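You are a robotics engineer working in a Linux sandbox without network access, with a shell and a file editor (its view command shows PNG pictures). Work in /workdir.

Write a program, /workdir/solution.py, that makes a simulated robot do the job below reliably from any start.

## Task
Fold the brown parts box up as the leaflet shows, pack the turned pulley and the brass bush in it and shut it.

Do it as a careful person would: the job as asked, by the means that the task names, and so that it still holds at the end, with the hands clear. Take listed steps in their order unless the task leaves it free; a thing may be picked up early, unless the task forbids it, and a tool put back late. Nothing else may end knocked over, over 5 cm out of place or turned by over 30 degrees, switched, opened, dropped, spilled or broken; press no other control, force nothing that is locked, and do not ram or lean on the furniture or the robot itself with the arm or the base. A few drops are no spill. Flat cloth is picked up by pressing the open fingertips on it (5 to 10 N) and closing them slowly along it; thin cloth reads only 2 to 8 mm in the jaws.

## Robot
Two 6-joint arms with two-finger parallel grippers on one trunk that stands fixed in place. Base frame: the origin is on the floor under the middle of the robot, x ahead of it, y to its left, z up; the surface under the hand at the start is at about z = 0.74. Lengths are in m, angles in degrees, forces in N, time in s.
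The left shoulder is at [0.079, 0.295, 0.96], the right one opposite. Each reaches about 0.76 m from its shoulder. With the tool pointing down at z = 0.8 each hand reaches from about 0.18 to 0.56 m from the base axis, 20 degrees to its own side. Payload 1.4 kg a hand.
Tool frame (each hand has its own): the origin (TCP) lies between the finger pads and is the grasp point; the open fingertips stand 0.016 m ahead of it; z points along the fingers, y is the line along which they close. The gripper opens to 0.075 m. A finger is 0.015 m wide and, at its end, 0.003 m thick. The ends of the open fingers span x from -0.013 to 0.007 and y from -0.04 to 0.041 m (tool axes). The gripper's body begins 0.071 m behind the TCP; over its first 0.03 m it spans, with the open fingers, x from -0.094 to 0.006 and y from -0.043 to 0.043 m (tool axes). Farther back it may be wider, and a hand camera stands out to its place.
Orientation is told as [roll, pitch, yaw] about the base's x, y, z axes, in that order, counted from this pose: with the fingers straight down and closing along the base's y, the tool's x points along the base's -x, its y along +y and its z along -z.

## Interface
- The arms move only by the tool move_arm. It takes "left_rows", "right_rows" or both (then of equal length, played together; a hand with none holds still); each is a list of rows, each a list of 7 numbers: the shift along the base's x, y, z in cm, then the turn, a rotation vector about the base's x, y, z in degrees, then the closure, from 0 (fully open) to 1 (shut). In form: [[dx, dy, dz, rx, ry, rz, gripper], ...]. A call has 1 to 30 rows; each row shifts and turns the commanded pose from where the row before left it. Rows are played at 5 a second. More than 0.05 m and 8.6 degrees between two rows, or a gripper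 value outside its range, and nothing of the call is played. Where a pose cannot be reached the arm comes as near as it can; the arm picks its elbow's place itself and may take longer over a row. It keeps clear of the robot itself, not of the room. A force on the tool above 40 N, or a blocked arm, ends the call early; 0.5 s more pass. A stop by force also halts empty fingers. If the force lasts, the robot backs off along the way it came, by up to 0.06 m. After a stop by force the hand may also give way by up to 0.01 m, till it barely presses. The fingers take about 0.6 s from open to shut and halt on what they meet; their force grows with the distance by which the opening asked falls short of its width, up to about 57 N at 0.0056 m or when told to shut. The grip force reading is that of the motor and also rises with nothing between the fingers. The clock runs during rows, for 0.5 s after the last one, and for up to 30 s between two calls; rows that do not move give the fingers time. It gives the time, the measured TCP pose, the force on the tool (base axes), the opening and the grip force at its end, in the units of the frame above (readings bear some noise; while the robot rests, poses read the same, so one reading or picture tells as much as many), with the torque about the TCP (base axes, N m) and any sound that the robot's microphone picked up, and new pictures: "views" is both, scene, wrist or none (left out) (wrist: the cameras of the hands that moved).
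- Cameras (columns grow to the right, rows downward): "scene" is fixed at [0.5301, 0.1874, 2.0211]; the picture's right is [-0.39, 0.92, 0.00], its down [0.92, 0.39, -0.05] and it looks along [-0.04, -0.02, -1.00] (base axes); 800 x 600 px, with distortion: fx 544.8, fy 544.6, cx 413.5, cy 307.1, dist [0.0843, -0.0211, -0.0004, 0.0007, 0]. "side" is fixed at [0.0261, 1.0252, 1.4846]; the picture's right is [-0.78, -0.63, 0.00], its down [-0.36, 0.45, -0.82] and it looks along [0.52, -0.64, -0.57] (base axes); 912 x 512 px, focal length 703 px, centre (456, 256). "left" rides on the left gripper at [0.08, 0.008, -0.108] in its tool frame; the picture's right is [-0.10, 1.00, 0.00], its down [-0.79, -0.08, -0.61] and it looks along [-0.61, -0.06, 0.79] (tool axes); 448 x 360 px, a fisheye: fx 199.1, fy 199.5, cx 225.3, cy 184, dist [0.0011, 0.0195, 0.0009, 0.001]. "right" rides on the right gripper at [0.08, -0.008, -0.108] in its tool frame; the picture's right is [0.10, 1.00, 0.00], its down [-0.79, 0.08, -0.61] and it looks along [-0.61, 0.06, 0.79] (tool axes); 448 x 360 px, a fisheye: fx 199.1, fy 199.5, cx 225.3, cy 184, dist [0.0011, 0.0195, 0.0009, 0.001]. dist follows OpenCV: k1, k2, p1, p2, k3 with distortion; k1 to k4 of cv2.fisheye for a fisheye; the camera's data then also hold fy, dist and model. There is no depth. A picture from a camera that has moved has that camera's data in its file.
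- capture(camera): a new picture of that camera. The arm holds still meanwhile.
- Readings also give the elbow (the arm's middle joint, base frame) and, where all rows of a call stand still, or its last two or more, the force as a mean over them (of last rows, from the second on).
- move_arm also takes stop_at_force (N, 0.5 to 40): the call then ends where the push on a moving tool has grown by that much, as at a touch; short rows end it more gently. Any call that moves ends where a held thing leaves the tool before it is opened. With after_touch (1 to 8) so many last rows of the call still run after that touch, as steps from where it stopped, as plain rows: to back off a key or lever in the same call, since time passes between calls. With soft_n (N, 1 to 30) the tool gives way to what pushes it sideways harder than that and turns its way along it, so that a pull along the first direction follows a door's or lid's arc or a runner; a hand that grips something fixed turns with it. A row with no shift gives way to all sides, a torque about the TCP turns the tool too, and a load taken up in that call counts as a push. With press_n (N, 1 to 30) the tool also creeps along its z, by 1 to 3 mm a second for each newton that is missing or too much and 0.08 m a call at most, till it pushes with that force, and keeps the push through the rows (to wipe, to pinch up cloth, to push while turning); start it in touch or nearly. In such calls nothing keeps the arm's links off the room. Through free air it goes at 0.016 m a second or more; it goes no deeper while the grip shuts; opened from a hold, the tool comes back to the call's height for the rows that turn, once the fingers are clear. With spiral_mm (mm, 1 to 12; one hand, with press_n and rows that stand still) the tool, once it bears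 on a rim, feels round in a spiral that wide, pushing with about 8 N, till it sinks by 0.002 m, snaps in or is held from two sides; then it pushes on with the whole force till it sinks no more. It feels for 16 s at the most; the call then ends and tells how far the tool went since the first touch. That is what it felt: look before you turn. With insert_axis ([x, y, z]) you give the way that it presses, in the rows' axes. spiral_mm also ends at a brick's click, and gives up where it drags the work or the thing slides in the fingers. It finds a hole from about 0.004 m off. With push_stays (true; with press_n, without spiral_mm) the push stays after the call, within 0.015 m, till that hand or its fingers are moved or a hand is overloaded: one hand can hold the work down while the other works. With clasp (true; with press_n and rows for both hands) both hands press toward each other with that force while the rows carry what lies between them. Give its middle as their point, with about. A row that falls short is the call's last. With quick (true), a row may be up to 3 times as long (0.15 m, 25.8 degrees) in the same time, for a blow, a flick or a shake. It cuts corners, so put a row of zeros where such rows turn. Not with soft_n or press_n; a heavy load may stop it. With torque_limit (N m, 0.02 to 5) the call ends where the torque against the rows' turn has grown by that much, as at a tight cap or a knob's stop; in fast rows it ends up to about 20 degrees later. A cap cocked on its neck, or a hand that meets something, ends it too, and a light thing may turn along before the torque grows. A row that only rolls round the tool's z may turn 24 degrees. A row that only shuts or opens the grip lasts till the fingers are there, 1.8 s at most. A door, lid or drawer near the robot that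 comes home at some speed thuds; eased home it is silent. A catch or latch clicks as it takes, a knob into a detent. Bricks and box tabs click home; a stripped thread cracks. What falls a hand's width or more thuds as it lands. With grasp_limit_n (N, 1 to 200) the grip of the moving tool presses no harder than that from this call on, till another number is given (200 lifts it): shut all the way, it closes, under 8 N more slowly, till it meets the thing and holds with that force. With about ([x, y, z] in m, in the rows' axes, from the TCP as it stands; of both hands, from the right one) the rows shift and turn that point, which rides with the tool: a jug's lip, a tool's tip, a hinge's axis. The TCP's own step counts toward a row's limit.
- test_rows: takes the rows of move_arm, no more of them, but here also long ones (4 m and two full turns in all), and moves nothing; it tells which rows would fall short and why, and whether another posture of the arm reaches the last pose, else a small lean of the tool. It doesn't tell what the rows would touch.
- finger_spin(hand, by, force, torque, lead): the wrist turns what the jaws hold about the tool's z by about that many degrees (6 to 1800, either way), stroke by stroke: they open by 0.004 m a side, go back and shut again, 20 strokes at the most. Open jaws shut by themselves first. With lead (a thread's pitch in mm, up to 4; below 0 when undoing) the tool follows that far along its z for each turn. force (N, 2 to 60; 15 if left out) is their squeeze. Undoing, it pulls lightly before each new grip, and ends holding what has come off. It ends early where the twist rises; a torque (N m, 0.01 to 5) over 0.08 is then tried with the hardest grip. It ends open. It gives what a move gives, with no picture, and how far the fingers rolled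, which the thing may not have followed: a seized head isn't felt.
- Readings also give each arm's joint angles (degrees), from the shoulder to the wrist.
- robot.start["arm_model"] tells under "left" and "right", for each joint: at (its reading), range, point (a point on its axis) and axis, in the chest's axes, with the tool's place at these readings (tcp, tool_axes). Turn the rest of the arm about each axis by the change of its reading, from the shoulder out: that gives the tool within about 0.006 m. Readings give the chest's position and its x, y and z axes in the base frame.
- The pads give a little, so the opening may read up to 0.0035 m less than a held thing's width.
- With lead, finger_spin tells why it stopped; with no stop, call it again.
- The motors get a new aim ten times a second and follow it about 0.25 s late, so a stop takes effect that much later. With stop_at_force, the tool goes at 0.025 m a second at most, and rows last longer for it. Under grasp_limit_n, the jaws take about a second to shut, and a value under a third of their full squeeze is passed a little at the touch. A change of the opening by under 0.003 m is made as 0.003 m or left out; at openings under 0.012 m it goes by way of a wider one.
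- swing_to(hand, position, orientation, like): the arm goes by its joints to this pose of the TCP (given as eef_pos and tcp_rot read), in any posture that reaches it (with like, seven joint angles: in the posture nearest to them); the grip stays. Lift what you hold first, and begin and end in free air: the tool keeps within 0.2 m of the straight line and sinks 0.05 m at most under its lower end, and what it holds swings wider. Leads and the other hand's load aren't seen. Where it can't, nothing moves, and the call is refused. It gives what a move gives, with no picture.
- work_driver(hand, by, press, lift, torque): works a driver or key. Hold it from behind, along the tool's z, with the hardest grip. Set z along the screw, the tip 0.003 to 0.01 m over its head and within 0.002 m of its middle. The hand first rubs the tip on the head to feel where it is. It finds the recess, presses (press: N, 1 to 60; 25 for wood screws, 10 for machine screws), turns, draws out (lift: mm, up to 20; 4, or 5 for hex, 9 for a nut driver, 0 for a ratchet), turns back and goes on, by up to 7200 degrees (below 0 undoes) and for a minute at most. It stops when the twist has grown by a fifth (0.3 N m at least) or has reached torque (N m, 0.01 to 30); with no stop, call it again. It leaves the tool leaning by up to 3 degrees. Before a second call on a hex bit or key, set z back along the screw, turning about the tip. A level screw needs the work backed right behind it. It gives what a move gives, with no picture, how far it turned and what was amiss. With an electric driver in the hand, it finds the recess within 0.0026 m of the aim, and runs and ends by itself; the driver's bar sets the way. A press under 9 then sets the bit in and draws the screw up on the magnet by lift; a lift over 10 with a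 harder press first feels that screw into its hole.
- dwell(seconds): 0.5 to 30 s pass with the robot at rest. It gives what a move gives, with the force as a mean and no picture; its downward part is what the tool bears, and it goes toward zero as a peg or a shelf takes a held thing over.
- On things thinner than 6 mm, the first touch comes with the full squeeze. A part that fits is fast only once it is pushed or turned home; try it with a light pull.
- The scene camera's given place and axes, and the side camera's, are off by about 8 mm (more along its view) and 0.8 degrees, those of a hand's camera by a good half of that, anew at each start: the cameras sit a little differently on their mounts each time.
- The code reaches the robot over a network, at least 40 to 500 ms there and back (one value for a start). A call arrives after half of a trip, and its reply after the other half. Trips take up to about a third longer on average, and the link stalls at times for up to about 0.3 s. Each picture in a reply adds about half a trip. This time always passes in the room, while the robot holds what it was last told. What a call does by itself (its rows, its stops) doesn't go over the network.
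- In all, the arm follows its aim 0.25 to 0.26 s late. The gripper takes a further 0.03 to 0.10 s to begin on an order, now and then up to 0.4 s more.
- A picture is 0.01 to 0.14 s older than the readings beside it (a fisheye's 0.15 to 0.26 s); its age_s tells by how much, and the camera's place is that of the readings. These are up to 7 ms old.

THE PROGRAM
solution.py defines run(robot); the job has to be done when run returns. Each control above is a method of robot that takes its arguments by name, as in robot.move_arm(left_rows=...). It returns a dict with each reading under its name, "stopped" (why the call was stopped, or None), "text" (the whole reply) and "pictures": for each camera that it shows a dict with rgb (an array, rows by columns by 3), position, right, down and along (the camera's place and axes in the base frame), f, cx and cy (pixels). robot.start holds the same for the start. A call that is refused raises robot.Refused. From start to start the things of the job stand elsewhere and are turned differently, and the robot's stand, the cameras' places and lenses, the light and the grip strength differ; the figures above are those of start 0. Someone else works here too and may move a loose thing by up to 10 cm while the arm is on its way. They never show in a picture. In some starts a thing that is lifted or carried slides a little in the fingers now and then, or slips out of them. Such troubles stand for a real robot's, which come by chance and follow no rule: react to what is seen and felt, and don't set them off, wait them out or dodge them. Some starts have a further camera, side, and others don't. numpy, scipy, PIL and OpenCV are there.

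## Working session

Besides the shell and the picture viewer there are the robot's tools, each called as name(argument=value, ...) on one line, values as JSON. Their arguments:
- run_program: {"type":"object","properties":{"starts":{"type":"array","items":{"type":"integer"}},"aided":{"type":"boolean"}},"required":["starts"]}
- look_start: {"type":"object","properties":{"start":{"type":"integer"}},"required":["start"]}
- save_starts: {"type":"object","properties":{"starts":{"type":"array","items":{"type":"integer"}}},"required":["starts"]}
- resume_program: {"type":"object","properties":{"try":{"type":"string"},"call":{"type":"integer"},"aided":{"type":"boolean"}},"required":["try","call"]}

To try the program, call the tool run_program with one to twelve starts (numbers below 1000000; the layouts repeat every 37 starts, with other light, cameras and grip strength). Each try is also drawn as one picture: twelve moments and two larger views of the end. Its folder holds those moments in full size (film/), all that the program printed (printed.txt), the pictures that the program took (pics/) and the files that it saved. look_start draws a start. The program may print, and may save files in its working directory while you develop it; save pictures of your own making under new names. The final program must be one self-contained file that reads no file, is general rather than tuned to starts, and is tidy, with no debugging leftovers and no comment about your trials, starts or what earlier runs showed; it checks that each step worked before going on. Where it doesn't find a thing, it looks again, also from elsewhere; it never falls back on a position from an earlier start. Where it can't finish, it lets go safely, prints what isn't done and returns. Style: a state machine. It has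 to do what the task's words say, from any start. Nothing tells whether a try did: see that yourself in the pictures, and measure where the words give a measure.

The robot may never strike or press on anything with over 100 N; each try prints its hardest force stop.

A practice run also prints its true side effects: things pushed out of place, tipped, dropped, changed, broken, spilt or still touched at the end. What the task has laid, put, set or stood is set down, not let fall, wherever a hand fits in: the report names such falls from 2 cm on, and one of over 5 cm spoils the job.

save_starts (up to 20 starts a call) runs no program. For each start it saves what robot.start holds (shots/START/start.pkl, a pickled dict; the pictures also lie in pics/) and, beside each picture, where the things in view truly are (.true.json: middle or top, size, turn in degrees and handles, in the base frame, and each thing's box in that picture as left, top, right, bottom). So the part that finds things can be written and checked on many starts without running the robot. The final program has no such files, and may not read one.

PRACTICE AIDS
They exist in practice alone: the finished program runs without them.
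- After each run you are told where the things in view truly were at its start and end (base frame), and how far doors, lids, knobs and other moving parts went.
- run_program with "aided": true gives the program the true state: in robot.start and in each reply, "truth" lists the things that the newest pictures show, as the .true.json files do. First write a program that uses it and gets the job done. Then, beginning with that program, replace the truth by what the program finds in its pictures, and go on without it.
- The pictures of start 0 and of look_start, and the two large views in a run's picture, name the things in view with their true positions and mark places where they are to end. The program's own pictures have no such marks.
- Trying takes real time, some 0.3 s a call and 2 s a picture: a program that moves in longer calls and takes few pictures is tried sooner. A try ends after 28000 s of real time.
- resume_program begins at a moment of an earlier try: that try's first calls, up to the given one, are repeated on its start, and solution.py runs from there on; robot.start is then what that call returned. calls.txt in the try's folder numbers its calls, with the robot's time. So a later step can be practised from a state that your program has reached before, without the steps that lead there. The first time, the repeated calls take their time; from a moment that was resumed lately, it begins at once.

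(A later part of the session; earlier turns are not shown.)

```bash
cd /workdir && w/gl2 128_start3871 '/===== roll/,/===== wings/' | cut -c1-150 | head -120
```

```text
 332 ===== roll
 334  locate v72 l OK  m192 c0.01 s0.00 [356.4 -62.8 -0.3] mv [-0.4 -1.4 0.0] err [-8.6 -9.8 -1.8]
 338  go r [10.0 -159.0 53.7] miss [-0.6 -1.7 0.4] op 55.1 /0 F [-0.1 -0.9 0.3]
 339  go r [10.0 -129.8 73.3] miss [0.2 9.6 5.8] op 55.1 /0 F [0.3 -0.2 -1.0]
 340  go r [10.0 -105.7 78.6] miss [2.0 8.9 3.8] op 55.1 /0 F [0.4 -1.5 -0.8]
 341  go r [10.0 -84.7 76.1] miss [2.5 5.2 2.0] op 55.1 /0 F [-1.4 -1.0 1.5]
 342  go r [10.0 -69.2 68.7] miss [1.8 2.3 -0.1] op 55.5 /0 F [0.2 -0.2 3.0]
 343  go r [10.0 -57.7 59.3] miss [1.7 -0.5 -0.5] op 55.5 /0 F [-0.1 -0.6 4.1]
 344  go r [10.0 -45.6 51.7] miss [1.5 -3.1 3.6] op 43.7 /3 F [-0.9 -1.8 7.3]
 345  go r [10.0 -44.6 42.4] miss [1.5 -0.5 10.0] op 44.0 /4 F [-3.0 -1.5 8.8]
 346  go r [10.0 -44.6 61.8] miss [1.7 3.5 2.4] op 50.3 /2 F [1.8 -1.5 0.9]
 347  go r [10.0 -43.0 47.0] miss [1.7 -0.6 1.5] op 50.3 /1 F [-0.6 -0.6 3.5]
 348  go r [10.0 -43.7 40.6] miss [1.6 -2.0 4.0] op 47.4 /2 F [-1.5 0.2 4.9]
 349  go r [10.0 -45.2 35.3] miss [1.3 -1.9 7.5] op 40.3 /1 F [-1.9 -0.1 6.3]
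 350  go r [10.0 -48.0 30.1] miss [1.3 -1.7 9.4] op 36.6 /2 F [-1.1 -0.8 6.3]
 351  go r [10.0 -50.8 27.6] miss [1.5 -1.4 11.2] op 26.6 /1 F [-1.4 1.4 5.3]
 352  go r [10.0 -53.5 26.1] miss [1.7 -0.7 11.5] op 22.2 /3 F [-1.8 1.6 5.5]
 353  go r [10.0 -55.8 25.2] miss [1.5 -1.7 11.2] op 16.6 /3 F [-2.0 2.5 5.9]
 354  go r [10.0 -45.5 9.0] miss [4.1 1.4 7.8] op 36.3 /0 F [-1.5 -1.0 2.8]
 354 seat_tabs
 355   go r [10.0 -48.5 9.0] miss [4.4 -0.2 7.2] op 28.5 /1 F [1.6 0.2 2.3]
 356   go r [10.0 -50.5 9.0] miss [3.9 0.3 6.5] op 25.9 /2 F [2.1 0.7 2.3]
 357   go r [10.0 -52.5 9.0] miss [4.3 0.3 6.7] op 22.6 /3 F [1.8 1.2 3.4]
 358   go r [10.0 -54.5 9.0] miss [4.2 1.3 7.3] op 19.6 /19 F [-0.1 -0.3 1.4]
 359   go r [10.0 -56.5 9.0] miss [4.3 1.9 7.9] op 15.9 /18 F [1.3 0.2 1.7]
 360   go r [10.0 -58.0 9.0] miss [3.9 -0.3 7.2] op 8.5 /41 F [1.3 2.0 0.9]
 361   go r [10.0 -58.0 9.0] miss [3.9 -0.3 7.2] op 8.5 /41 F [2.2 1.5 1.6]
 362   go r [10.0 -58.0 14.2] miss [3.6 -1.1 1.5] op 8.5 /41 F [-1.0 0.4 1.6]
 363   go r [10.0 -58.0 13.7] miss [3.6 -1.0 0.4] op 8.5 /41 F [-0.0 2.3 13.3]
 364   go r [10.0 -58.0 14.0] miss [3.8 -0.8 2.7] op 8.5 /41 F [-2.5 0.2 -1.9]
 365   go r [10.0 -51.5 14.0] miss [2.0 -0.7 2.7] op 23.7 /0 F [-1.3 -0.9 1.0]
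 366   go r [10.0 -51.5 22.0] miss [1.0 -1.4 0.6] op 23.7 /0 F [-0.3 -0.3 -1.3]
 367   go r [10.0 -58.0 22.0] miss [1.2 0.6 0.5] op 12.9 /6 F [1.4 1.4 -0.1]
 368   go r [10.0 -58.0 22.5] miss [1.1 0.4 0.1] op 12.9 /7 F [1.7 1.3 -0.3]
 369   go r [10.0 -51.5 22.5] miss [1.6 -0.6 2.8] op 24.1 /1 F [-2.1 -1.1 0.3]
 369 seat_tabs
 370   go r [10.0 -48.5 9.0] miss [3.5 0.1 2.8] op 30.0 /1 F [-0.1 -0.7 2.5]
 371   go r [10.0 -50.5 9.0] miss [4.6 -0.1 3.5] op 26.3 /0 F [0.6 1.6 1.1]
 372   go r [10.0 -52.5 9.0] miss [4.0 -0.3 2.6] op 21.5 /0 F [1.3 1.2 0.9]
 373   go r [10.0 -54.5 9.0] miss [4.0 -0.1 2.6] op 18.1 /5 F [1.3 -0.1 -0.3]
 374   go r [10.0 -56.5 9.0] miss [3.8 0.4 2.5] op 14.1 /7 F [1.3 0.4 1.3]
 375   go r [10.0 -58.0 9.0] miss [4.0 -0.8 2.7] op 8.5 /51 F [2.4 1.6 1.0]
 376   go r [10.0 -58.0 9.0] miss [4.0 -0.8 2.7] op 8.5 /51 F [2.7 1.9 1.1]
 377   go r [10.0 -58.0 9.7] miss [3.5 -1.3 1.1] op 8.5 /51 F [1.0 1.9 3.9]
 378   go r [10.0 -58.0 8.8] miss [3.4 -1.3 0.1] op 8.5 /51 F [2.3 2.0 18.1]
 379   go r [10.0 -58.0 8.9] miss [3.8 -0.9 2.2] op 8.5 /50 F [-0.7 0.5 3.1]
 380   go r [10.0 -51.5 8.9] miss [3.9 -0.3 4.0] op 23.7 /0 F [-1.4 -0.2 0.4]
 381   go r [10.0 -51.5 22.0] miss [3.8 -0.1 -1.9] op 24.1 /1 F [0.5 0.7 -2.2]
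 382   go r [10.0 -58.0 22.0] miss [3.8 1.5 -1.0] op 14.4 /6 F [1.3 2.5 0.4]
 383   go r [10.0 -58.0 21.0] miss [3.9 1.7 -0.9] op 14.4 /6 F [0.7 0.7 0.0]
 384   go r [10.0 -51.5 21.0] miss [4.1 -0.6 2.8] op 23.7 /0 F [-1.8 -0.9 1.8]
 384 seat_tabs
 385   go r [10.0 -48.5 9.0] miss [5.5 0.0 6.4] op 30.0 /1 F [0.1 -0.6 2.8]
 386   go r [10.0 -50.5 9.0] miss [5.9 -0.9 6.2] op 25.2 /0 F [1.1 0.7 1.5]
 387   go r [10.0 -52.5 9.0] miss [5.6 -0.4 5.2] op 21.1 /1 F [0.9 1.8 0.3]
 388   go r [10.0 -54.5 9.0] miss [5.5 -0.4 4.7] op 17.8 /3 F [1.2 1.6 1.3]
 390   go r [10.0 -56.5 9.0] miss [5.0 0.8 4.4] op 13.7 /6 F [1.7 0.7 1.8]
 391   go r [10.0 -58.0 9.0] miss [5.3 -0.4 4.7] op 9.2 /10 F [3.1 1.1 1.6]
 392   go r [10.0 -58.0 9.0] miss [5.2 -0.4 4.7] op 8.1 /60 F [0.5 1.2 1.0]
 393   go r [10.0 -58.0 11.7] miss [4.6 -1.2 1.3] op 8.1 /60 F [0.6 1.1 3.5]
 394   go r [10.0 -58.0 11.0] miss [4.7 -1.3 0.1] op 8.1 /60 F [1.5 2.8 14.5]
 395   go r [10.0 -58.0 11.1] miss [5.1 -1.0 2.3] op 8.1 /60 F [-2.6 -0.1 0.1]
 396   go r [10.0 -51.5 11.1] miss [4.6 0.1 3.6] op 23.7 /1 F [-0.9 -2.3 1.6]
 397   go r [10.0 -51.5 22.0] miss [4.0 0.5 -2.2] op 23.7 /0 F [0.7 -0.5 -1.6]
 398   go r [10.0 -58.0 22.0] miss [4.3 2.5 -1.6] op 14.4 /8 F [2.7 2.0 0.1]
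 399   go r [10.0 -58.0 20.4] miss [3.5 2.0 -1.2] op 14.4 /7 F [-0.5 0.7 -0.1]
 400   go r [10.0 -51.5 20.4] miss [3.5 -0.1 1.4] op 23.7 /1 F [-2.0 -1.1 -0.3]
 400 seat_tabs
 401   go r [10.0 -48.5 9.0] miss [3.7 0.4 5.3] op 30.0 /1 F [-1.4 -1.7 2.0]
 402   go r [10.0 -50.5 9.0] miss [3.5 -0.5 3.2] op 24.8 /1 F [1.7 0.1 0.3]
 403   go r [10.0 -52.5 9.0] miss [3.4 -0.1 3.1] op 21.1 /1 F [2.1 0.7 -0.1]
 405   go r [10.0 -54.5 9.0] miss [2.5 0.1 2.3] op 17.4 /3 F [0.4 0.7 0.2]
 407   go r [10.0 -56.5 9.0] miss [2.6 0.5 2.4] op 13.3 /6 F [-0.4 -0.7 -0.1]
 408   go r [10.0 -58.0 9.0] miss [3.3 -0.3 2.9] op 8.9 /12 F [1.0 1.1 -0.7]
 409   go r [10.0 -58.0 9.0] miss [3.3 -0.3 3.0] op 8.1 /60 F [1.6 1.2 -0.2]
 410   go r [10.0 -58.0 10.0] miss [2.9 -0.8 1.2] op 8.1 /60 F [2.3 2.3 4.3]
 411   go r [10.0 -58.0 9.2] miss [2.7 -1.0 -0.2] op 8.1 /60 F [2.5 1.8 16.7]
 412   go r [10.0 -58.0 9.0] miss [3.5 -0.3 2.1] op 8.1 /60 F [-1.4 0.8 4.0]
 413   go r [10.0 -51.5 9.0] miss [3.0 0.2 3.1] op 23.7 /1 F [-0.9 -1.1 0.7]
 414   go r [10.0 -51.5 22.0] miss [2.7 0.6 -2.7] op 23.7 /1 F [0.7 -0.3 -2.2]
 415   go r [10.0 -58.0 22.0] miss [3.0 2.7 -2.0] op 14.4 /7 F [2.7 2.1 -0.3]
 416   go r [10.0 -58.0 20.0] miss [2.6 2.5 -2.3] op 14.4 /7 F [1.5 0.8 -0.2]
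 417   go r [10.0 -51.5 20.0] miss [1.6 0.5 1.3] op 23.7 /1 F [-1.9 -1.7 0.4]
 417 seat_tabs
 418   go r [10.0 -48.5 9.0] miss [2.5 0.2 4.6] op 30.0 /0 F [-1.5 -2.2 1.4]
 419   go r [10.0 -50.5 9.0] miss [3.0 -0.6 4.0] op 24.8 /0 F [0.4 0.9 1.7]
 420   go r [10.0 -52.5 9.0] miss [2.4 -0.1 2.2] op 21.1 /1 F [1.9 1.0 1.0]
 421   go r [10.0 -54.5 9.0] miss [2.1 0.4 2.0] op 17.8 /4 F [1.8 1.1 0.4]
 423   go r [10.0 -56.5 9.0] miss [2.0 0.8 1.9] op 13.7 /6 F [1.3 0.2 0.2]
 424   go r [10.0 -58.0 9.0] miss [2.5 -0.2 1.9] op 9.2 /12 F [1.6 0.8 -0.1]
 425   go r [10.0 -58.0 9.0] miss [2.3 -0.3 1.8] op 8.1 /60 F [3.5 0.8 -0.2]
 426   go r [10.0 -58.0 8.8] miss [2.1 -0.7 0.6] op 8.1 /61 F [2.7 2.0 7.5]
 427   go r [10.0 -58.0 7.4] miss [1.4 -1.1 -0.1] op 8.1 /60 F [1.8 1.7 19.7]
 428   go r [10.0 -58.0 7.3] miss [2.0 -0.3 2.3] op 8.1 /60 F [-1.9 0.6 5.7]
 429   go r [10.0 -51.5 7.3] miss [2.5 -1.3 2.6] op 24.4 /0 F [-1.1 -1.3 0.0]
 430   go r [10.0 -51.5 22.0] miss [0.5 -2.4 -0.9] op 24.4 /0 F [0.8 -0.2 -1.5]
 431   go r [10.0 -58.0 22.0] miss [-0.0 -0.6 -1.2] op 8.9 /36 F [1.5 2.1 -0.7]
 432   go r [10.0 -58.0 18.8] miss [-0.6 -1.0 -0.2] op 8.9 /36 F [1.0 1.4 8.7]
 433   go r [10.0 -58.0 16.6] miss [-0.7 -1.3 1.1] op 8.9 /36 F [1.0 2.2 14.4]
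 434   go r [10.0 -58.0 15.7] miss [-0.7 -1.1 1.6] op 8.9 /36 F [0.8 1.3 18.1]
 435   go r [10.0 -58.0 15.3] miss [-0.9 -1.3 1.2] op 8.9 /36 F [1.4 2.3 21.9]
 436   go r [10.0 -58.0 14.5] miss [-3.0 -2.3 0.5] op 8.9 /36 F [1.3 1.9 24.6]
 437   go r [10.0 -58.0 15.0] miss [-0.0 -0.4 4.2] op 8.9 /36 F [-0.9 0.7 6.0]
 438   go r [10.0 -51.5 15.0] miss [0.9 -0.6 2.0] op 23.7 /0 F [-1.7 -2.0 0.3]
 439  go r [10.0 -51.5 90.0] miss [4.0 0.8 -0.5] op 23.7 /0 F [0.3 0.7 -0.3]
 443 locate v73 r OK  m114 c0.01 s0.00 [355.9 -62.7 -0.2] mv [-0.5 0.1 0.1] err [-9.1 -8.7 -1.9] | fw88 wt82 iw98 | T fw90 wt76 iw103
 443 SETBACK the tabs have not clicked home @ enter:1813 roll:1977
 444 TRUE setback [365.0 -54.0 1.7]  rs89 lfe90 rfe90 fw90 wt76 iw103
 444 back_off
 451 ===== roll
 453 locate v74 r OK  m125 c0.01 s0.00 [356.4 -62.6 0.1] mv [0.6 0.1 0.3] err [-8.6 -8.6 -1.6] | fw88 wt82 iw98 | T fw90 wt76 iw103
 455  locate v75 l OK  m187 c0.00 s0.00 [356.2 -62.7 -0.0] mv [-0.2 -0.1 -0.2] err [-8.8 -8.7 -1.7]
 459 locate v76 r OK  m115 c0.00 s0.00 [357.2 -61.4 0.0] mv [0.9 1.3 0.1] err [-7.8 -7.4 -1.6]
 460  go r [10.0 -45.5 9.0] miss [-0.4 -0.3 4.5] op 35.9 /1 F [-0.2 -1.4 1.6]
 460 seat_tabs
 461   go r [10.0 -48.5 9.0] miss [-0.2 -0.5 2.2] op 30.0 /0 F [1.4 0.7 0.9]
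 462   go r [10.0 -50.5 9.0] miss [0.0 -0.3 1.8] op 25.9 /0 F [0.3 0.1 -0.7]
 463   go r [10.0 -52.5 9.0] miss [-0.6 -0.8 0.0] op 21.8 /0 F [1.1 1.2 -0.9]
 464   go r [10.0 -54.5 9.0] miss [-0.0 -0.7 -0.6] op 18.1 /0 F [2.1 0.5 -1.0]
 465   go r [10.0 -56.5 9.0] miss [-0.5 -0.7 -0.6] op 14.1 /0 F [1.7 0.6 -0.8]
```

```bash
cd /workdir && w/gl2 128_start3871 '/===== roll/,/===== wings/' | cut -c1-150 | tail -n +121; for d in runs/128_* runs/123_*; do echo -n "$(basename $d | cut -d t -f3):$(grep -c ' seat_tabs' $d/out.txt) "; done; echo; grep -h "heard" runs/128_*/out.txt | sed -E 's/^ *[0-9]+ +[0-9.]+ +//' | sort | uniq -c
```

```text
 466   go r [10.0 -58.0 9.0] miss [-0.9 -1.3 -1.4] op 9.2 /8 F [2.7 0.7 0.0]
 467   go r [10.0 -58.0 9.0] miss [-1.0 -1.4 -1.4] op 8.5 /59 F [0.1 1.4 -0.4]
 468   go r [10.0 -58.0 5.6] miss [-1.4 -1.9 -0.2] op 8.5 /59 F [0.5 -0.7 11.5]
 469   go r [10.0 -58.0 5.5] miss [-1.2 -1.4 1.0] op 8.5 /59 F [-1.3 0.1 4.6]
 470   go r [10.0 -51.5 5.5] miss [1.4 -0.5 2.3] op 24.4 /0 F [-2.5 -1.1 -0.4]
 471   go r [10.0 -51.5 22.0] miss [-1.2 -1.7 -1.5] op 24.4 /0 F [0.1 -0.7 -1.8]
 472   go r [10.0 -58.0 22.0] miss [-1.1 -1.8 -2.6] op 8.9 /35 F [1.4 -0.0 -0.3]
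 473   go r [10.0 -58.0 17.4] miss [-1.7 -1.9 0.1] op 8.9 /35 F [1.2 -0.3 9.6]
 474   go r [10.0 -58.0 15.5] miss [-1.9 -2.4 1.3] op 8.9 /35 F [1.1 1.4 14.3]
 475   go r [10.0 -58.0 14.9] miss [-2.0 -2.4 1.3] op 8.9 /35 F [0.8 0.5 18.1]
 476   go r [10.0 -58.0 14.1] miss [-2.3 -2.7 1.3] op 8.9 /35 F [1.2 1.8 22.7]
 477   go r [10.0 -58.0 13.5] miss [-4.2 -3.6 0.3] op 8.9 /35 F [0.8 0.6 25.3]
 478   go r [10.0 -58.0 13.8] miss [-1.5 -1.6 3.8] op 8.9 /35 F [-1.0 0.0 6.7]
 479   go r [10.0 -51.5 13.8] miss [0.3 -0.6 1.8] op 23.7 /0 F [-1.1 -2.0 0.5]
 479 seat_tabs
 480   go r [10.0 -48.5 9.0] miss [0.8 -0.2 2.0] op 30.0 /0 F [-2.3 -2.0 2.2]
 481   go r [10.0 -50.5 9.0] miss [0.2 -1.2 1.0] op 25.9 /0 F [0.9 0.3 -0.2]
 482   go r [10.0 -52.5 9.0] miss [0.6 -0.7 0.5] op 21.8 /0 F [1.0 0.3 -1.1]
 483   go r [10.0 -54.5 9.0] miss [0.1 -0.9 -0.9] op 18.1 /0 F [1.8 1.0 -1.5]
 484   go r [10.0 -56.5 9.0] miss [-0.3 -1.0 -1.0] op 14.1 /0 F [0.9 1.1 -1.7]
 485   TEXT heard: click, click
 485   go r [10.0 -58.0 9.0] miss [-0.4 -1.7 -1.5] op 9.2 /8 F [1.7 1.1 0.5]
 486   go r [10.0 -58.0 9.0] miss [-0.6 -1.8 -1.6] op 8.5 /60 F [0.5 0.4 -0.5]
 487   go r [10.0 -58.0 7.4] miss [-0.8 -1.7 -1.1] op 8.5 /60 F [1.0 -0.1 2.3]
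 488   go r [10.0 -51.5 7.4] miss [0.5 -0.7 1.5] op 24.4 /0 F [-2.0 -1.3 0.2]
 489   go r [10.0 -51.5 22.0] miss [-0.4 -1.2 -0.3] op 24.4 /0 F [0.9 0.1 -0.8]
 490   go r [10.0 -58.0 22.0] miss [-1.7 -1.4 -1.7] op 9.2 /13 F [1.9 0.9 0.2]
 491   go r [10.0 -58.0 20.3] miss [-2.4 -1.8 -1.2] op 9.2 /13 F [-0.9 -0.8 1.3]
 492   go r [10.0 -51.5 20.3] miss [0.6 -1.0 2.6] op 24.1 /0 F [-2.2 -0.7 -0.3]
 493  go r [10.0 -51.5 90.0] miss [2.3 0.0 -0.8] op 24.1 /0 F [0.2 -0.1 0.0]
 497 locate v77 r OK  m118 c0.00 s0.00 [355.7 -62.3 -0.0] mv [-1.5 -0.9 -0.0] err [-9.3 -8.3 -1.8] | fw87 wt82 iw98 | T fw90 wt80 iw99
 497 ===== wings
3848:2 3849:1 3850:1 3853:1 3857:1 3859:2 3861:1 3871:7 3877:1 3880:1 3883:2 3884:2 3811:1 3817:2 3820:1 3832:1 3834:5 3836:1 3838:1 3839:2 3844:1 3845:1 3846:0 3847:2 
     12 TEXT heard: click, click
```

```bash
cd /workdir; cat build; cat w/cfg_full.py; wc -l src/*.py
```

```text
#!/bin/bash
# ./build        -> dev stub (w/dbg.py + w/cfg.py drive w/prog.py);  ./build final -> clean file
cd /workdir; cat src/[a-y]_*.py > w/prog.py
if [ "$1" = final ]; then cp w/prog.py solution.py; else printf "import sys\nsys.path.insert(0, '/workdir/w')\ndef run(robot):\n    import dbg\n    dbg.run(robot)\n" > solution.py; fi
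TRACE='push_blank carry_box poke fold_over turn_ear pick set_down back_off raise_back_wall tuck seat_tabs'.split()
PEEK='poke turn_ear fold_over raise_back_wall set_down tuck'.split()
GO=('shut','roll'); PEEKGO=()
CAM='scene'
MAXSET=6
def patch(dbg):
    import prog
    dbg.traced(prog.Job,'hold',after=lambda s,res,hand,pose,*a,**k: pose.at[2]>50 and dbg.log('HOLD',dbg.STATE['state'],pose.at,s.tip(hand)-pose.at,'op',s.arms[hand].opening),quiet=True)
   205 src/a_base.py
   211 src/b_arm.py
   216 src/c_view.py
   201 src/d_track.py
   166 src/e_rig.py
   192 src/f_poses.py
   213 src/g_plan.py
   385 src/h_hands.py
   425 src/j_job.py
  2214 total
```

```bash
cd /workdir; cat src/a_base.py src/b_arm.py
```

```text
"""Fold the brown parts box, pack the pulley and the bush in it and shut it.

Lengths are in mm, angles in degrees and forces in N. "World" is the robot's base frame with z counted from the
table top. The box frame lies in the middle of the box's bottom: X across it, Y toward the lid, Z up.
"""
from collections import Counter, namedtuple
from contextlib import suppress
from copy import copy
from itertools import product

import cv2
import numpy as np
from scipy import ndimage
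from scipy.spatial import cKDTree

HANDS = ('left', 'right')
TABLE_TOP = np.array([0, 0, 740.])
X, Y, Z = np.eye(3)


class Setback(Exception):
    """A step did not work out and may be tried again."""


class NoWay(Setback):
    """A hand cannot get to a pose."""


# ---------------------------------------------------------------- geometry

def vec(x, y, z=0.):
    return np.array([x, y, z], float)


def sin(degrees):
    return np.sin(np.radians(degrees))


def cos(degrees):
    return np.cos(np.radians(degrees))


def atan2(y, x):
    return np.degrees(np.arctan2(y, x))


def wrap(degrees):
    return (degrees + 180) % 360 - 180


def norm(v):
    return np.sqrt(np.sum(np.square(v), -1))


def dot(a, b):
    return np.sum(a * b, -1)


def cross(a, b):
    return a[..., [1, 2, 0]] * b[..., [2, 0, 1]] - a[..., [2, 0, 1]] * b[..., [1, 2, 0]]


def rotation(turn):
    """The matrix of a rotation vector."""
    return cv2.Rodrigues(np.radians(turn))[0]


def turn_of(R):
    """The rotation vector of a matrix."""
    w = vec(R[2, 1] - R[1, 2], R[0, 2] - R[2, 0], R[1, 0] - R[0, 1]) / 2
    size = norm(w)
    if size < 1e-3:
        return np.degrees(w if np.trace(R) > 0 else cv2.Rodrigues(R)[0].ravel())
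    return w / size * atan2(size, (np.trace(R) - 1) / 2)


def about_z(yaw):
    c, s = cos(yaw), sin(yaw)
    return np.stack([c, -s, 0 * c, s, c, 0 * c, 0 * c, 0 * c, 0 * c + 1], -1).reshape(np.shape(yaw) + (3, 3))


def nearest_rotation(M):
    u, _, v = np.linalg.svd(np.array(M, float))
    return u @ v


def placed(places, points):
    """Where points (n, 3) of the box frame are when the box is at places (..., 3), each x, y and yaw."""
    places = np.asarray(places)
    return points @ about_z(places[..., 2]).swapaxes(-1, -2) + (places * (1, 1, 0))[..., None, :]


def distance(places, goal):
    """How far places are from a goal, with a degree counted as 2.5 mm."""
    offset = places - goal
    return np.hypot(norm(offset[..., :2]), 2.5 * wrap(offset[..., 2]))


def way_between(start, end, count):
    return start + np.linspace(0, 1, count)[:, None] * vec(*(end - start)[:2], wrap(end[2] - start[2]))


def grid(*axes):
    return np.stack(np.meshgrid(*axes, indexing='ij'), -1).reshape(-1, len(axes)).astype(float)


def span(half, step):
    return np.arange(-half, half + step / 2, step)


def sweep(start, end, step):
    """Even values from start to end that lie no more than a step apart."""
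    return np.linspace(start, end, int(abs(end - start) / step) + 2)


def other(hand):
    return HANDS[hand == 'left']


# ---------------------------------------------------------------- the box

CARD = 3.
Panel = namedtuple('Panel', 'parent hinge out outline')


def die_cut():
    """The panels of the flat blank: parent, middle of the hinge, direction away from it and outline."""
    def whole(half):
        return half + [(-x, y) for x, y in half[::-1]]

    panels = {
        'bottom': (None, (0, 0), (0, 1), whole([(91.5, -61.5), (91.5, 61.5)])),
        'front wall': ('bottom', (0, -61.5), (0, -1), whole([(93, -61.5), (93, -119.6)])),
        'wall top': ('front wall', (0, -119.6), (0, -1), whole([(89, -119.6), (89, -126.4)])),
        'inner wall': ('wall top', (0, -126.4), (0, -1), whole([
            (88.7, -126.4), (86, -183.6), (68, -183.6), (66, -187), (35, -187), (33, -183.6)])),
        'back wall': ('bottom', (0, 61.5), (0, 1), whole([(93, 61.5), (93, 119.6)])),
        'lid': ('back wall', (0, 119.6), (0, 1), whole([(87, 119.6), (87, 232.5)])),
        'flap': ('lid', (0, 232.5), (0, 1), whole([(82, 232.5), (70.5, 282.5)]))}
    ear = np.array([(94.7, 58.3), (147.7, 58.3), (147.7, 99.5), (137.6, 118.5), (94.7, 118.5)])
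    side = np.array([(91.5, -58.3), (149.7, -58.3), (149.7, 58.3), (91.5, 58.3)])
    wing = np.array([(87, 125.2), (97.4, 128.1), (108.8, 135.7), (121, 151.3), (131.1, 169.4), (136.8, 183.5),
                     (136.8, 207), (87, 226.2)])
    for name, sx in zip(HANDS, (-1, 1)):
        panels[name + ' side'] = 'bottom', (91.5 * sx, 0), (sx, 0), side * (sx, 1)
        panels[name + ' wing'] = 'lid', (87 * sx, 191), (sx, 0), wing * (sx, 1)
        for end, sy in ('front', -1), ('back', 1):
            panels[f'{name} {end} ear'] = name + ' side', (121 * sx, 58.3 * sy), (0, sy), ear * (sx, sy)
    return {name: Panel(parent, vec(*hinge, CARD / 2), vec(*out), np.array(outline, float))
            for name, (parent, hinge, out, outline) in panels.items()}


PANELS = die_cut()
NAMES = list(PANELS)
BLANK_CORNER = np.array([-200, -240])
BLANK_MIDDLE = vec(0, 45)


def draw_blank():
    """A map of the flat blank with 1 mm cells that holds each panel's number, or -1."""
    cells = np.full((580, 400), -1, np.int32)
    for number, panel in enumerate(PANELS.values()):
        cv2.fillPoly(cells, [np.rint(panel.outline - BLANK_CORNER).astype(np.int32)], number)
    return cells


BLANK = draw_blank()


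def on_blank(cells, points):
    """What a map of the flat blank holds at these points."""
    column, row = np.moveaxis(np.rint(points[..., :2] - BLANK_CORNER).astype(int), -1, 0)
    return cells[np.clip(row, 0, len(cells) - 1), np.clip(column, 0, cells.shape[1] - 1)]


def panel_frame(name, angles):
    """The rotation and shift that take a panel from the flat blank to its folded place."""
    R, shift = np.eye(3), np.zeros(3)
    while name != 'bottom':
        panel = PANELS[name]
        if angles.get(name):
            fold = rotation(cross(panel.out, Z) * angles[name])
            R, shift = fold @ R, fold @ (shift - panel.hinge) + panel.hinge
        name = panel.parent
    return R, shift


def folded(name, points, angles):
    """Where points of a panel, given on the flat blank, are with the hinges at these angles."""
    R, shift = panel_frame(name, angles)
    return np.asarray(points, float) @ R.T + shift


def card_points(angles, step=20):
    """Points spread over the whole card."""
    flat = grid(np.linspace(-146, 146, 300 // step + 1), np.linspace(-182, 280, 470 // step + 1), [CARD / 2])
    owner = on_blank(BLANK, flat)
    return np.vstack([folded(name, flat[owner == number], angles) for number, name in enumerate(NAMES)])


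def springs_back_to(held):
    """The angle at which a crease stays after it was held at a larger one."""
    return max(0., .65 * (held - 11.4))


# ---------------------------------------------------------------- the arms

DOWN = np.diag([-1., 1, -1])
FULL_OPENING = 75.2
TIP = vec(-2, 0, 16)
NO_FORCE = np.zeros(3)

# A waypoint: the tool's `point` goes to `at` in steps of `step` and exerts `force` there.
Pose = namedtuple('Pose', 'at turn opening force step point', defaults=(None, NO_FORCE, 30, TIP))
Step = namedtuple('Step', 'joints opening force point')

# Balls (x, y, z, radius) round the hand's outermost parts in the tool frame, then the radii of those round the arm.
HAND_BALLS = np.array([
    (-2, 0, 8, 6), (-37, 10, -43, 5), (-37, -10, -43, 5), (2, 68, -54, 4), (2, -68, -54, 4), (-95, 58, -61, 5),
    (-95, -58, -61, 5), (-66, 68, -56, 3), (-66, -68, -56, 3), (-49, 0, -157, 34), (96, 0, -118, 7),
    (33, 0, -120, 7), (-35, 0, -198, 39), (-95, 0, -104, 7), (-2, 0, -25, 6)], float)
RADII = np.r_[HAND_BALLS[:, 3], 33, 36, 50, 38, 36, 83]
TRUNK_FRONT, TRUNK_BOTTOM, TRUNK_TOP = 158, 45, 149


def pointing(heading, lean=0, toward=X, tilt=0):
    """Fingers down, the camera behind them as seen along `heading`; then they are swung by `lean` toward a
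    direction and by `tilt` toward the heading."""
    ahead = vec(cos(heading), sin(heading))
    return rotation(cross(ahead, Z) * tilt) @ rotation(cross(toward, Z) * lean) @ about_z(heading) @ DOWN


def pad_point(turn, toward, opening):
    """The lowest corner of the pad of the finger that lies in that direction, in the tool frame."""
    return TIP + vec(5 * np.clip(-turn[2, 0] / .1, 0, 1), np.sign(turn[:, 1] @ toward) * opening / 2)


def in_world(place, pose):
    R = about_z(place[2])
    return pose._replace(at=R @ pose.at + vec(*place[:2]), turn=R @ pose.turn, force=R @ pose.force)


def stated_camera(picture):
    axes = nearest_rotation([picture[axis] for axis in ('right', 'down', 'along')]).T
    return np.array(picture['position']) * 1e3 - TABLE_TOP, axes


class Arm:
    """One arm: its kinematics with calibrated errors, and what it was last told."""

    # Joint offsets 6, sag 3, backlash 6, camera turn 3 and shift 3, mount tilt 2 and shift 3, link lengths 2.
    ERROR_SPREAD = np.r_[1, 1, 1, 2, 2, 2, .1, .15, .6, [.1] * 6, [.45] * 3, 2, 2, 4, .6, .6, 2, 2, 2, 1.5, 1.5]
    USUAL_ERRORS = np.r_[[0] * 6, .03, 0, .4, -.15, -.05, -.03, -.06, -.1, -.08, [0] * 13]
    STIFFNESS = np.radians([80e3, 80e3, 80e3, 10e3, 10e3, 10e3])
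    FRICTION_LAG = np.array([.35, 1.2, .8, .75, .75, .62])
    DROOP = np.array([.1, .15, .1, 0, 0, .1])
    JOINTS = [0, 1, 3, 4, 5, 6]
    SHOULDER, UPPER_ARM, FOREARM, WRIST, WRIST_IN_TOOL = 20, 264, 252, 74, vec(-44, 0, -167)

    def __init__(self, hand, start):
        model = start['arm_model'][hand]
        chest = np.array(start['chest position']) * 1e3 - TABLE_TOP
        self.hand = hand
        self.zero = np.array(model['at'])[self.JOINTS]
        self.low, self.high = np.array(model['range'])[self.JOINTS].T
        self.points = np.array(model['point'])[self.JOINTS] * 1e3 + chest
        self.axes = np.array(model['axis'])[self.JOINTS]
        self.axes /= norm(self.axes)[:, None]
        self.tcp = np.array(model['tcp']) * 1e3 + chest, nearest_rotation(np.transpose(model['tool_axes']))
        self.root = vec(*self.points[0, :2], self.points[1, 2])
        self.zero_angles = self.unfold(*self.tcp)[0]
        self.signs = np.sign([self.unfold(*self.chain(self.zero + nudge)[:2])[0] @ nudge - self.zero_angles @ nudge
                              for nudge in np.eye(6)])
        self.errors = self.USUAL_ERRORS.copy()
        self.joints, self.backlash = self.zero.copy(), np.zeros(6)
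        self.read(start)
        self.aim = Step(self.joints, FULL_OPENING, NO_FORCE, TIP)
        self.forget_command()
        (eye, axes), (position, R) = stated_camera(start['pictures'][hand]), self.reading
        self.mount, self.table_colours = (R.T @ (eye - position), R.T @ axes), []

    def chain(self, joints):
        """Nominal TCP position and orientation, with the joints' axes and points."""
        R, shift, axes, points = np.eye(3), np.zeros(3), np.empty((6, 3)), np.empty((6, 3))
        for i in range(6):
            axes[i], points[i] = R @ self.axes[i], R @ self.points[i] + shift
            R = R @ rotation(self.axes[i] * (joints[i] - self.zero[i]))
            shift = points[i] - R @ self.points[i]
        return R @ self.tcp[0] + shift, R @ self.tcp[1], axes, points

    def true(self, joints, backlash=0, errors=None):
        """The same with the calibrated errors."""
        errors = self.errors if errors is None else errors
        _, R, axes, points = self.chain(joints)
        centres = np.array([points[1:3].mean(0), points[2:4].mean(0), points[4], points[5] + 20 * R[:, 2]])
        weights = np.array([11.8, 9.8, 4.4, 10.8])
        bend = errors[:6] + errors[9:15] * backlash
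        for i in 1, 2, 3:
            bend[i] += errors[5 + i] * axes[i] @ cross(Z, weights[i - 1:] @ (centres[i - 1:] - points[i])) / 1e3
        tcp, R, axes, points = self.chain(joints + bend)
        tcp = tcp + errors[26:] / (self.UPPER_ARM, self.FOREARM) @ np.diff(points[1:4], axis=0)
        tilt = rotation(vec(*errors[21:23]))
        return tilt @ (tcp - points[0]) + points[0] + errors[23:26], tilt @ R, axes, points

    def camera(self, joints, backlash, errors=None):
        errors = self.errors if errors is None else errors
        tcp, R = self.true(joints, backlash, errors)[:2]
        return tcp + R @ (self.mount[0] + errors[18:21]), R @ self.mount[1] @ rotation(errors[15:18])

    def solve(self, tcp, R, joints, model, rounds=40):
        """Joint angles near the given ones for a TCP pose, and by how much they miss it."""
        for _ in range(rounds):
            now, R_now, axes, points = model(joints)
            miss = np.r_[tcp - now, 200 * np.radians(turn_of(R @ R_now.T))]
            if norm(miss) < .03:
                break
            J = np.hstack([cross(axes, now - points), 200 * axes]).T
            change = np.degrees(J.T @ np.linalg.solve(J @ J.T + 20 * np.eye(6), miss))
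            joints = np.clip(joints + change * min(1, 23 / abs(change).max()), self.low + 1.2, self.high - 1.2)
        return joints, norm(miss)

    def unfold(self, tcp, R):
        """Closed-form posture for TCP poses (..., 3): its angles, the balls round the arm and the reach to spare."""
        along = R[..., 2]
        wrist = tcp + R @ self.WRIST_IN_TOOL
        azimuth = atan2(wrist[..., 1] - self.root[1], wrist[..., 0] - self.root[0])
        outward, sideways = about_z(azimuth)[..., 0], about_z(azimuth)[..., 1]
        pitch = atan2(dot(along, outward), -along[..., 2])
        forward = outward * cos(pitch)[..., None] + Z * sin(pitch)[..., None]
        link = cross(forward, -sideways)
        knuckle, shoulder = wrist - self.WRIST * link, self.root + self.SHOULDER * outward
        line = knuckle - shoulder
        a, b, c = self.UPPER_ARM, self.FOREARM, np.clip(norm(line), 30, self.UPPER_ARM + self.FOREARM - .1)
        slope = atan2(line[..., 2], dot(line, outward))
        upper = slope + np.degrees(np.arccos((a * a + c * c - b * b) / (2 * a * c)))
        lower = slope - np.degrees(np.arccos((b * b + c * c - a * a) / (2 * b * c)))
        angles = np.stack([azimuth, upper, upper - lower, lower - pitch,
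                           atan2(dot(along, sideways), dot(along, link)),
                           atan2(dot(R[..., 1], forward), -dot(R[..., 0], forward))], -1)
        forearm = outward * cos(lower)[..., None] + Z * sin(lower)[..., None]
        arm = [*(knuckle + down * link + ahead * forward for down, ahead in ((87, 66), (55, 63), (2, 3))),
               *(knuckle - back * forearm + up * cross(forearm, sideways)
                 for back, up in ((51, 19), (105, 29), (229, 42)))]
        hand = tcp[..., None, :] + HAND_BALLS[:, :3] @ R.swapaxes(-1, -2)
        return angles, np.concatenate([hand, np.stack(arm, -2)], -2), a + b - norm(line)

    def posture(self, tcp, R):
        """Joint angles for TCP poses, the balls round the arm, and how many mm it is from its limits and the trunk."""
        angles, balls, spare = self.unfold(tcp, R)
        joints = self.zero + self.signs * (angles - self.zero_angles) - self.errors[:6]
        slack = np.minimum(joints - self.low, self.high - joints).min(-1)
        ahead, beyond = balls[..., 0] - TRUNK_FRONT, np.maximum(balls[..., 2] - TRUNK_TOP, TRUNK_BOTTOM - balls[..., 2])
        trunk = np.hypot(np.maximum(ahead, 0), np.maximum(beyond, 0)) + np.minimum(np.maximum(ahead, beyond), 0)
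        return joints, balls, np.minimum(np.minimum(spare, 3 * (slack - 2)), (trunk - RADII).min(-1) - 6)

    def joints_for(self, pose, near=None):
        tcp = pose.at - pose.turn @ pose.point
        near = np.clip(self.posture(tcp, pose.turn)[0], self.low, self.high) if near is None else near
        joints, miss = self.solve(tcp, pose.turn, near, self.true)
        if miss > 6:
            raise NoWay(f'the {self.hand} hand cannot reach {np.rint(pose.at)}')
        return joints

    def read(self, reply):
        roll, pitch, yaw = reply[self.hand + '_tcp_rot']
        self.reading = (np.array(reply[self.hand + '_eef_pos']) * 1e3 - TABLE_TOP,
                        rotation(Z * yaw) @ rotation(Y * pitch) @ rotation(X * roll) @ DOWN)
        joints = np.array(reply[self.hand + '_joint angles'])[self.JOINTS]
        finer = self.solve(*self.reading, joints, self.chain, 5)[0]
        joints = finer if abs(finer - joints).max() < 1.2 else joints
        self.backlash = np.clip(self.backlash + (joints - self.joints) / .25, -1, 1)
        self.joints, self.opening = joints, reply[self.hand + '_opening'] * 1e3

    def forget_command(self):
        """The robot counts the next rows from where the arm is."""
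        self.command, self.heading_on = self.reading, np.zeros(6)

    def measured(self, point=TIP):
        tcp, R = self.true(self.joints, self.backlash)[:2]
        return Pose(tcp + R @ point, R, self.opening, point=point)

    def aimed(self, point=TIP):
        tcp, R = self.true(self.aim.joints)[:2]
        return Pose(tcp + R @ point, R, self.aim.opening, point=point)

    def steps(self, poses, last=None):
        """Straight moves through world poses, cut into steps of one row each."""
        last, steps = last or self.aim, []
        for pose in poses:
            tcp, R = self.true(last.joints)[:2]
            at, turn, force, opening = tcp + R @ pose.point, turn_of(pose.turn @ R.T), last.force, pose.opening
            needed = norm(pose.at - at) / pose.step, norm(turn) / 7.5, norm(pose.force - force) / 4
            count = np.ceil(max(*needed, 1) - .01)
            for part in np.arange(1, count + 1) / count:
                between = pose._replace(at=at + (pose.at - at) * part, turn=rotation(turn * part) @ R)
                last = Step(self.joints_for(between, last.joints), last.opening if opening is None else opening,
                            force + (pose.force - force) * part, pose.point)
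                steps.append(last)
        return steps

    def row(self, step):
        """The shift (cm) and turn for a step; the command leads it by what friction and the force take."""
        self.heading_on = np.clip(self.heading_on + (step.joints - self.aim.joints) / .1, -1, 1)
        self.aim = step
        tcp, R, axes, points = self.chain(step.joints)
        torque = cross(axes, tcp + R @ step.point - points) @ step.force
        lead = self.heading_on * self.FRICTION_LAG - self.DROOP + torque / self.STIFFNESS
        before, self.command = self.command, self.chain(step.joints + lead)[:2]
        return np.r_[(self.command[0] - before[0]) / 10, turn_of(self.command[1] @ before[1].T)]


def gap_between(balls, other_balls):
    """The least distance between two arms."""
    return (norm(balls[..., :, None, :] - other_balls[..., None, :, :]) - RADII[:, None] - RADII).min((-1, -2))
```

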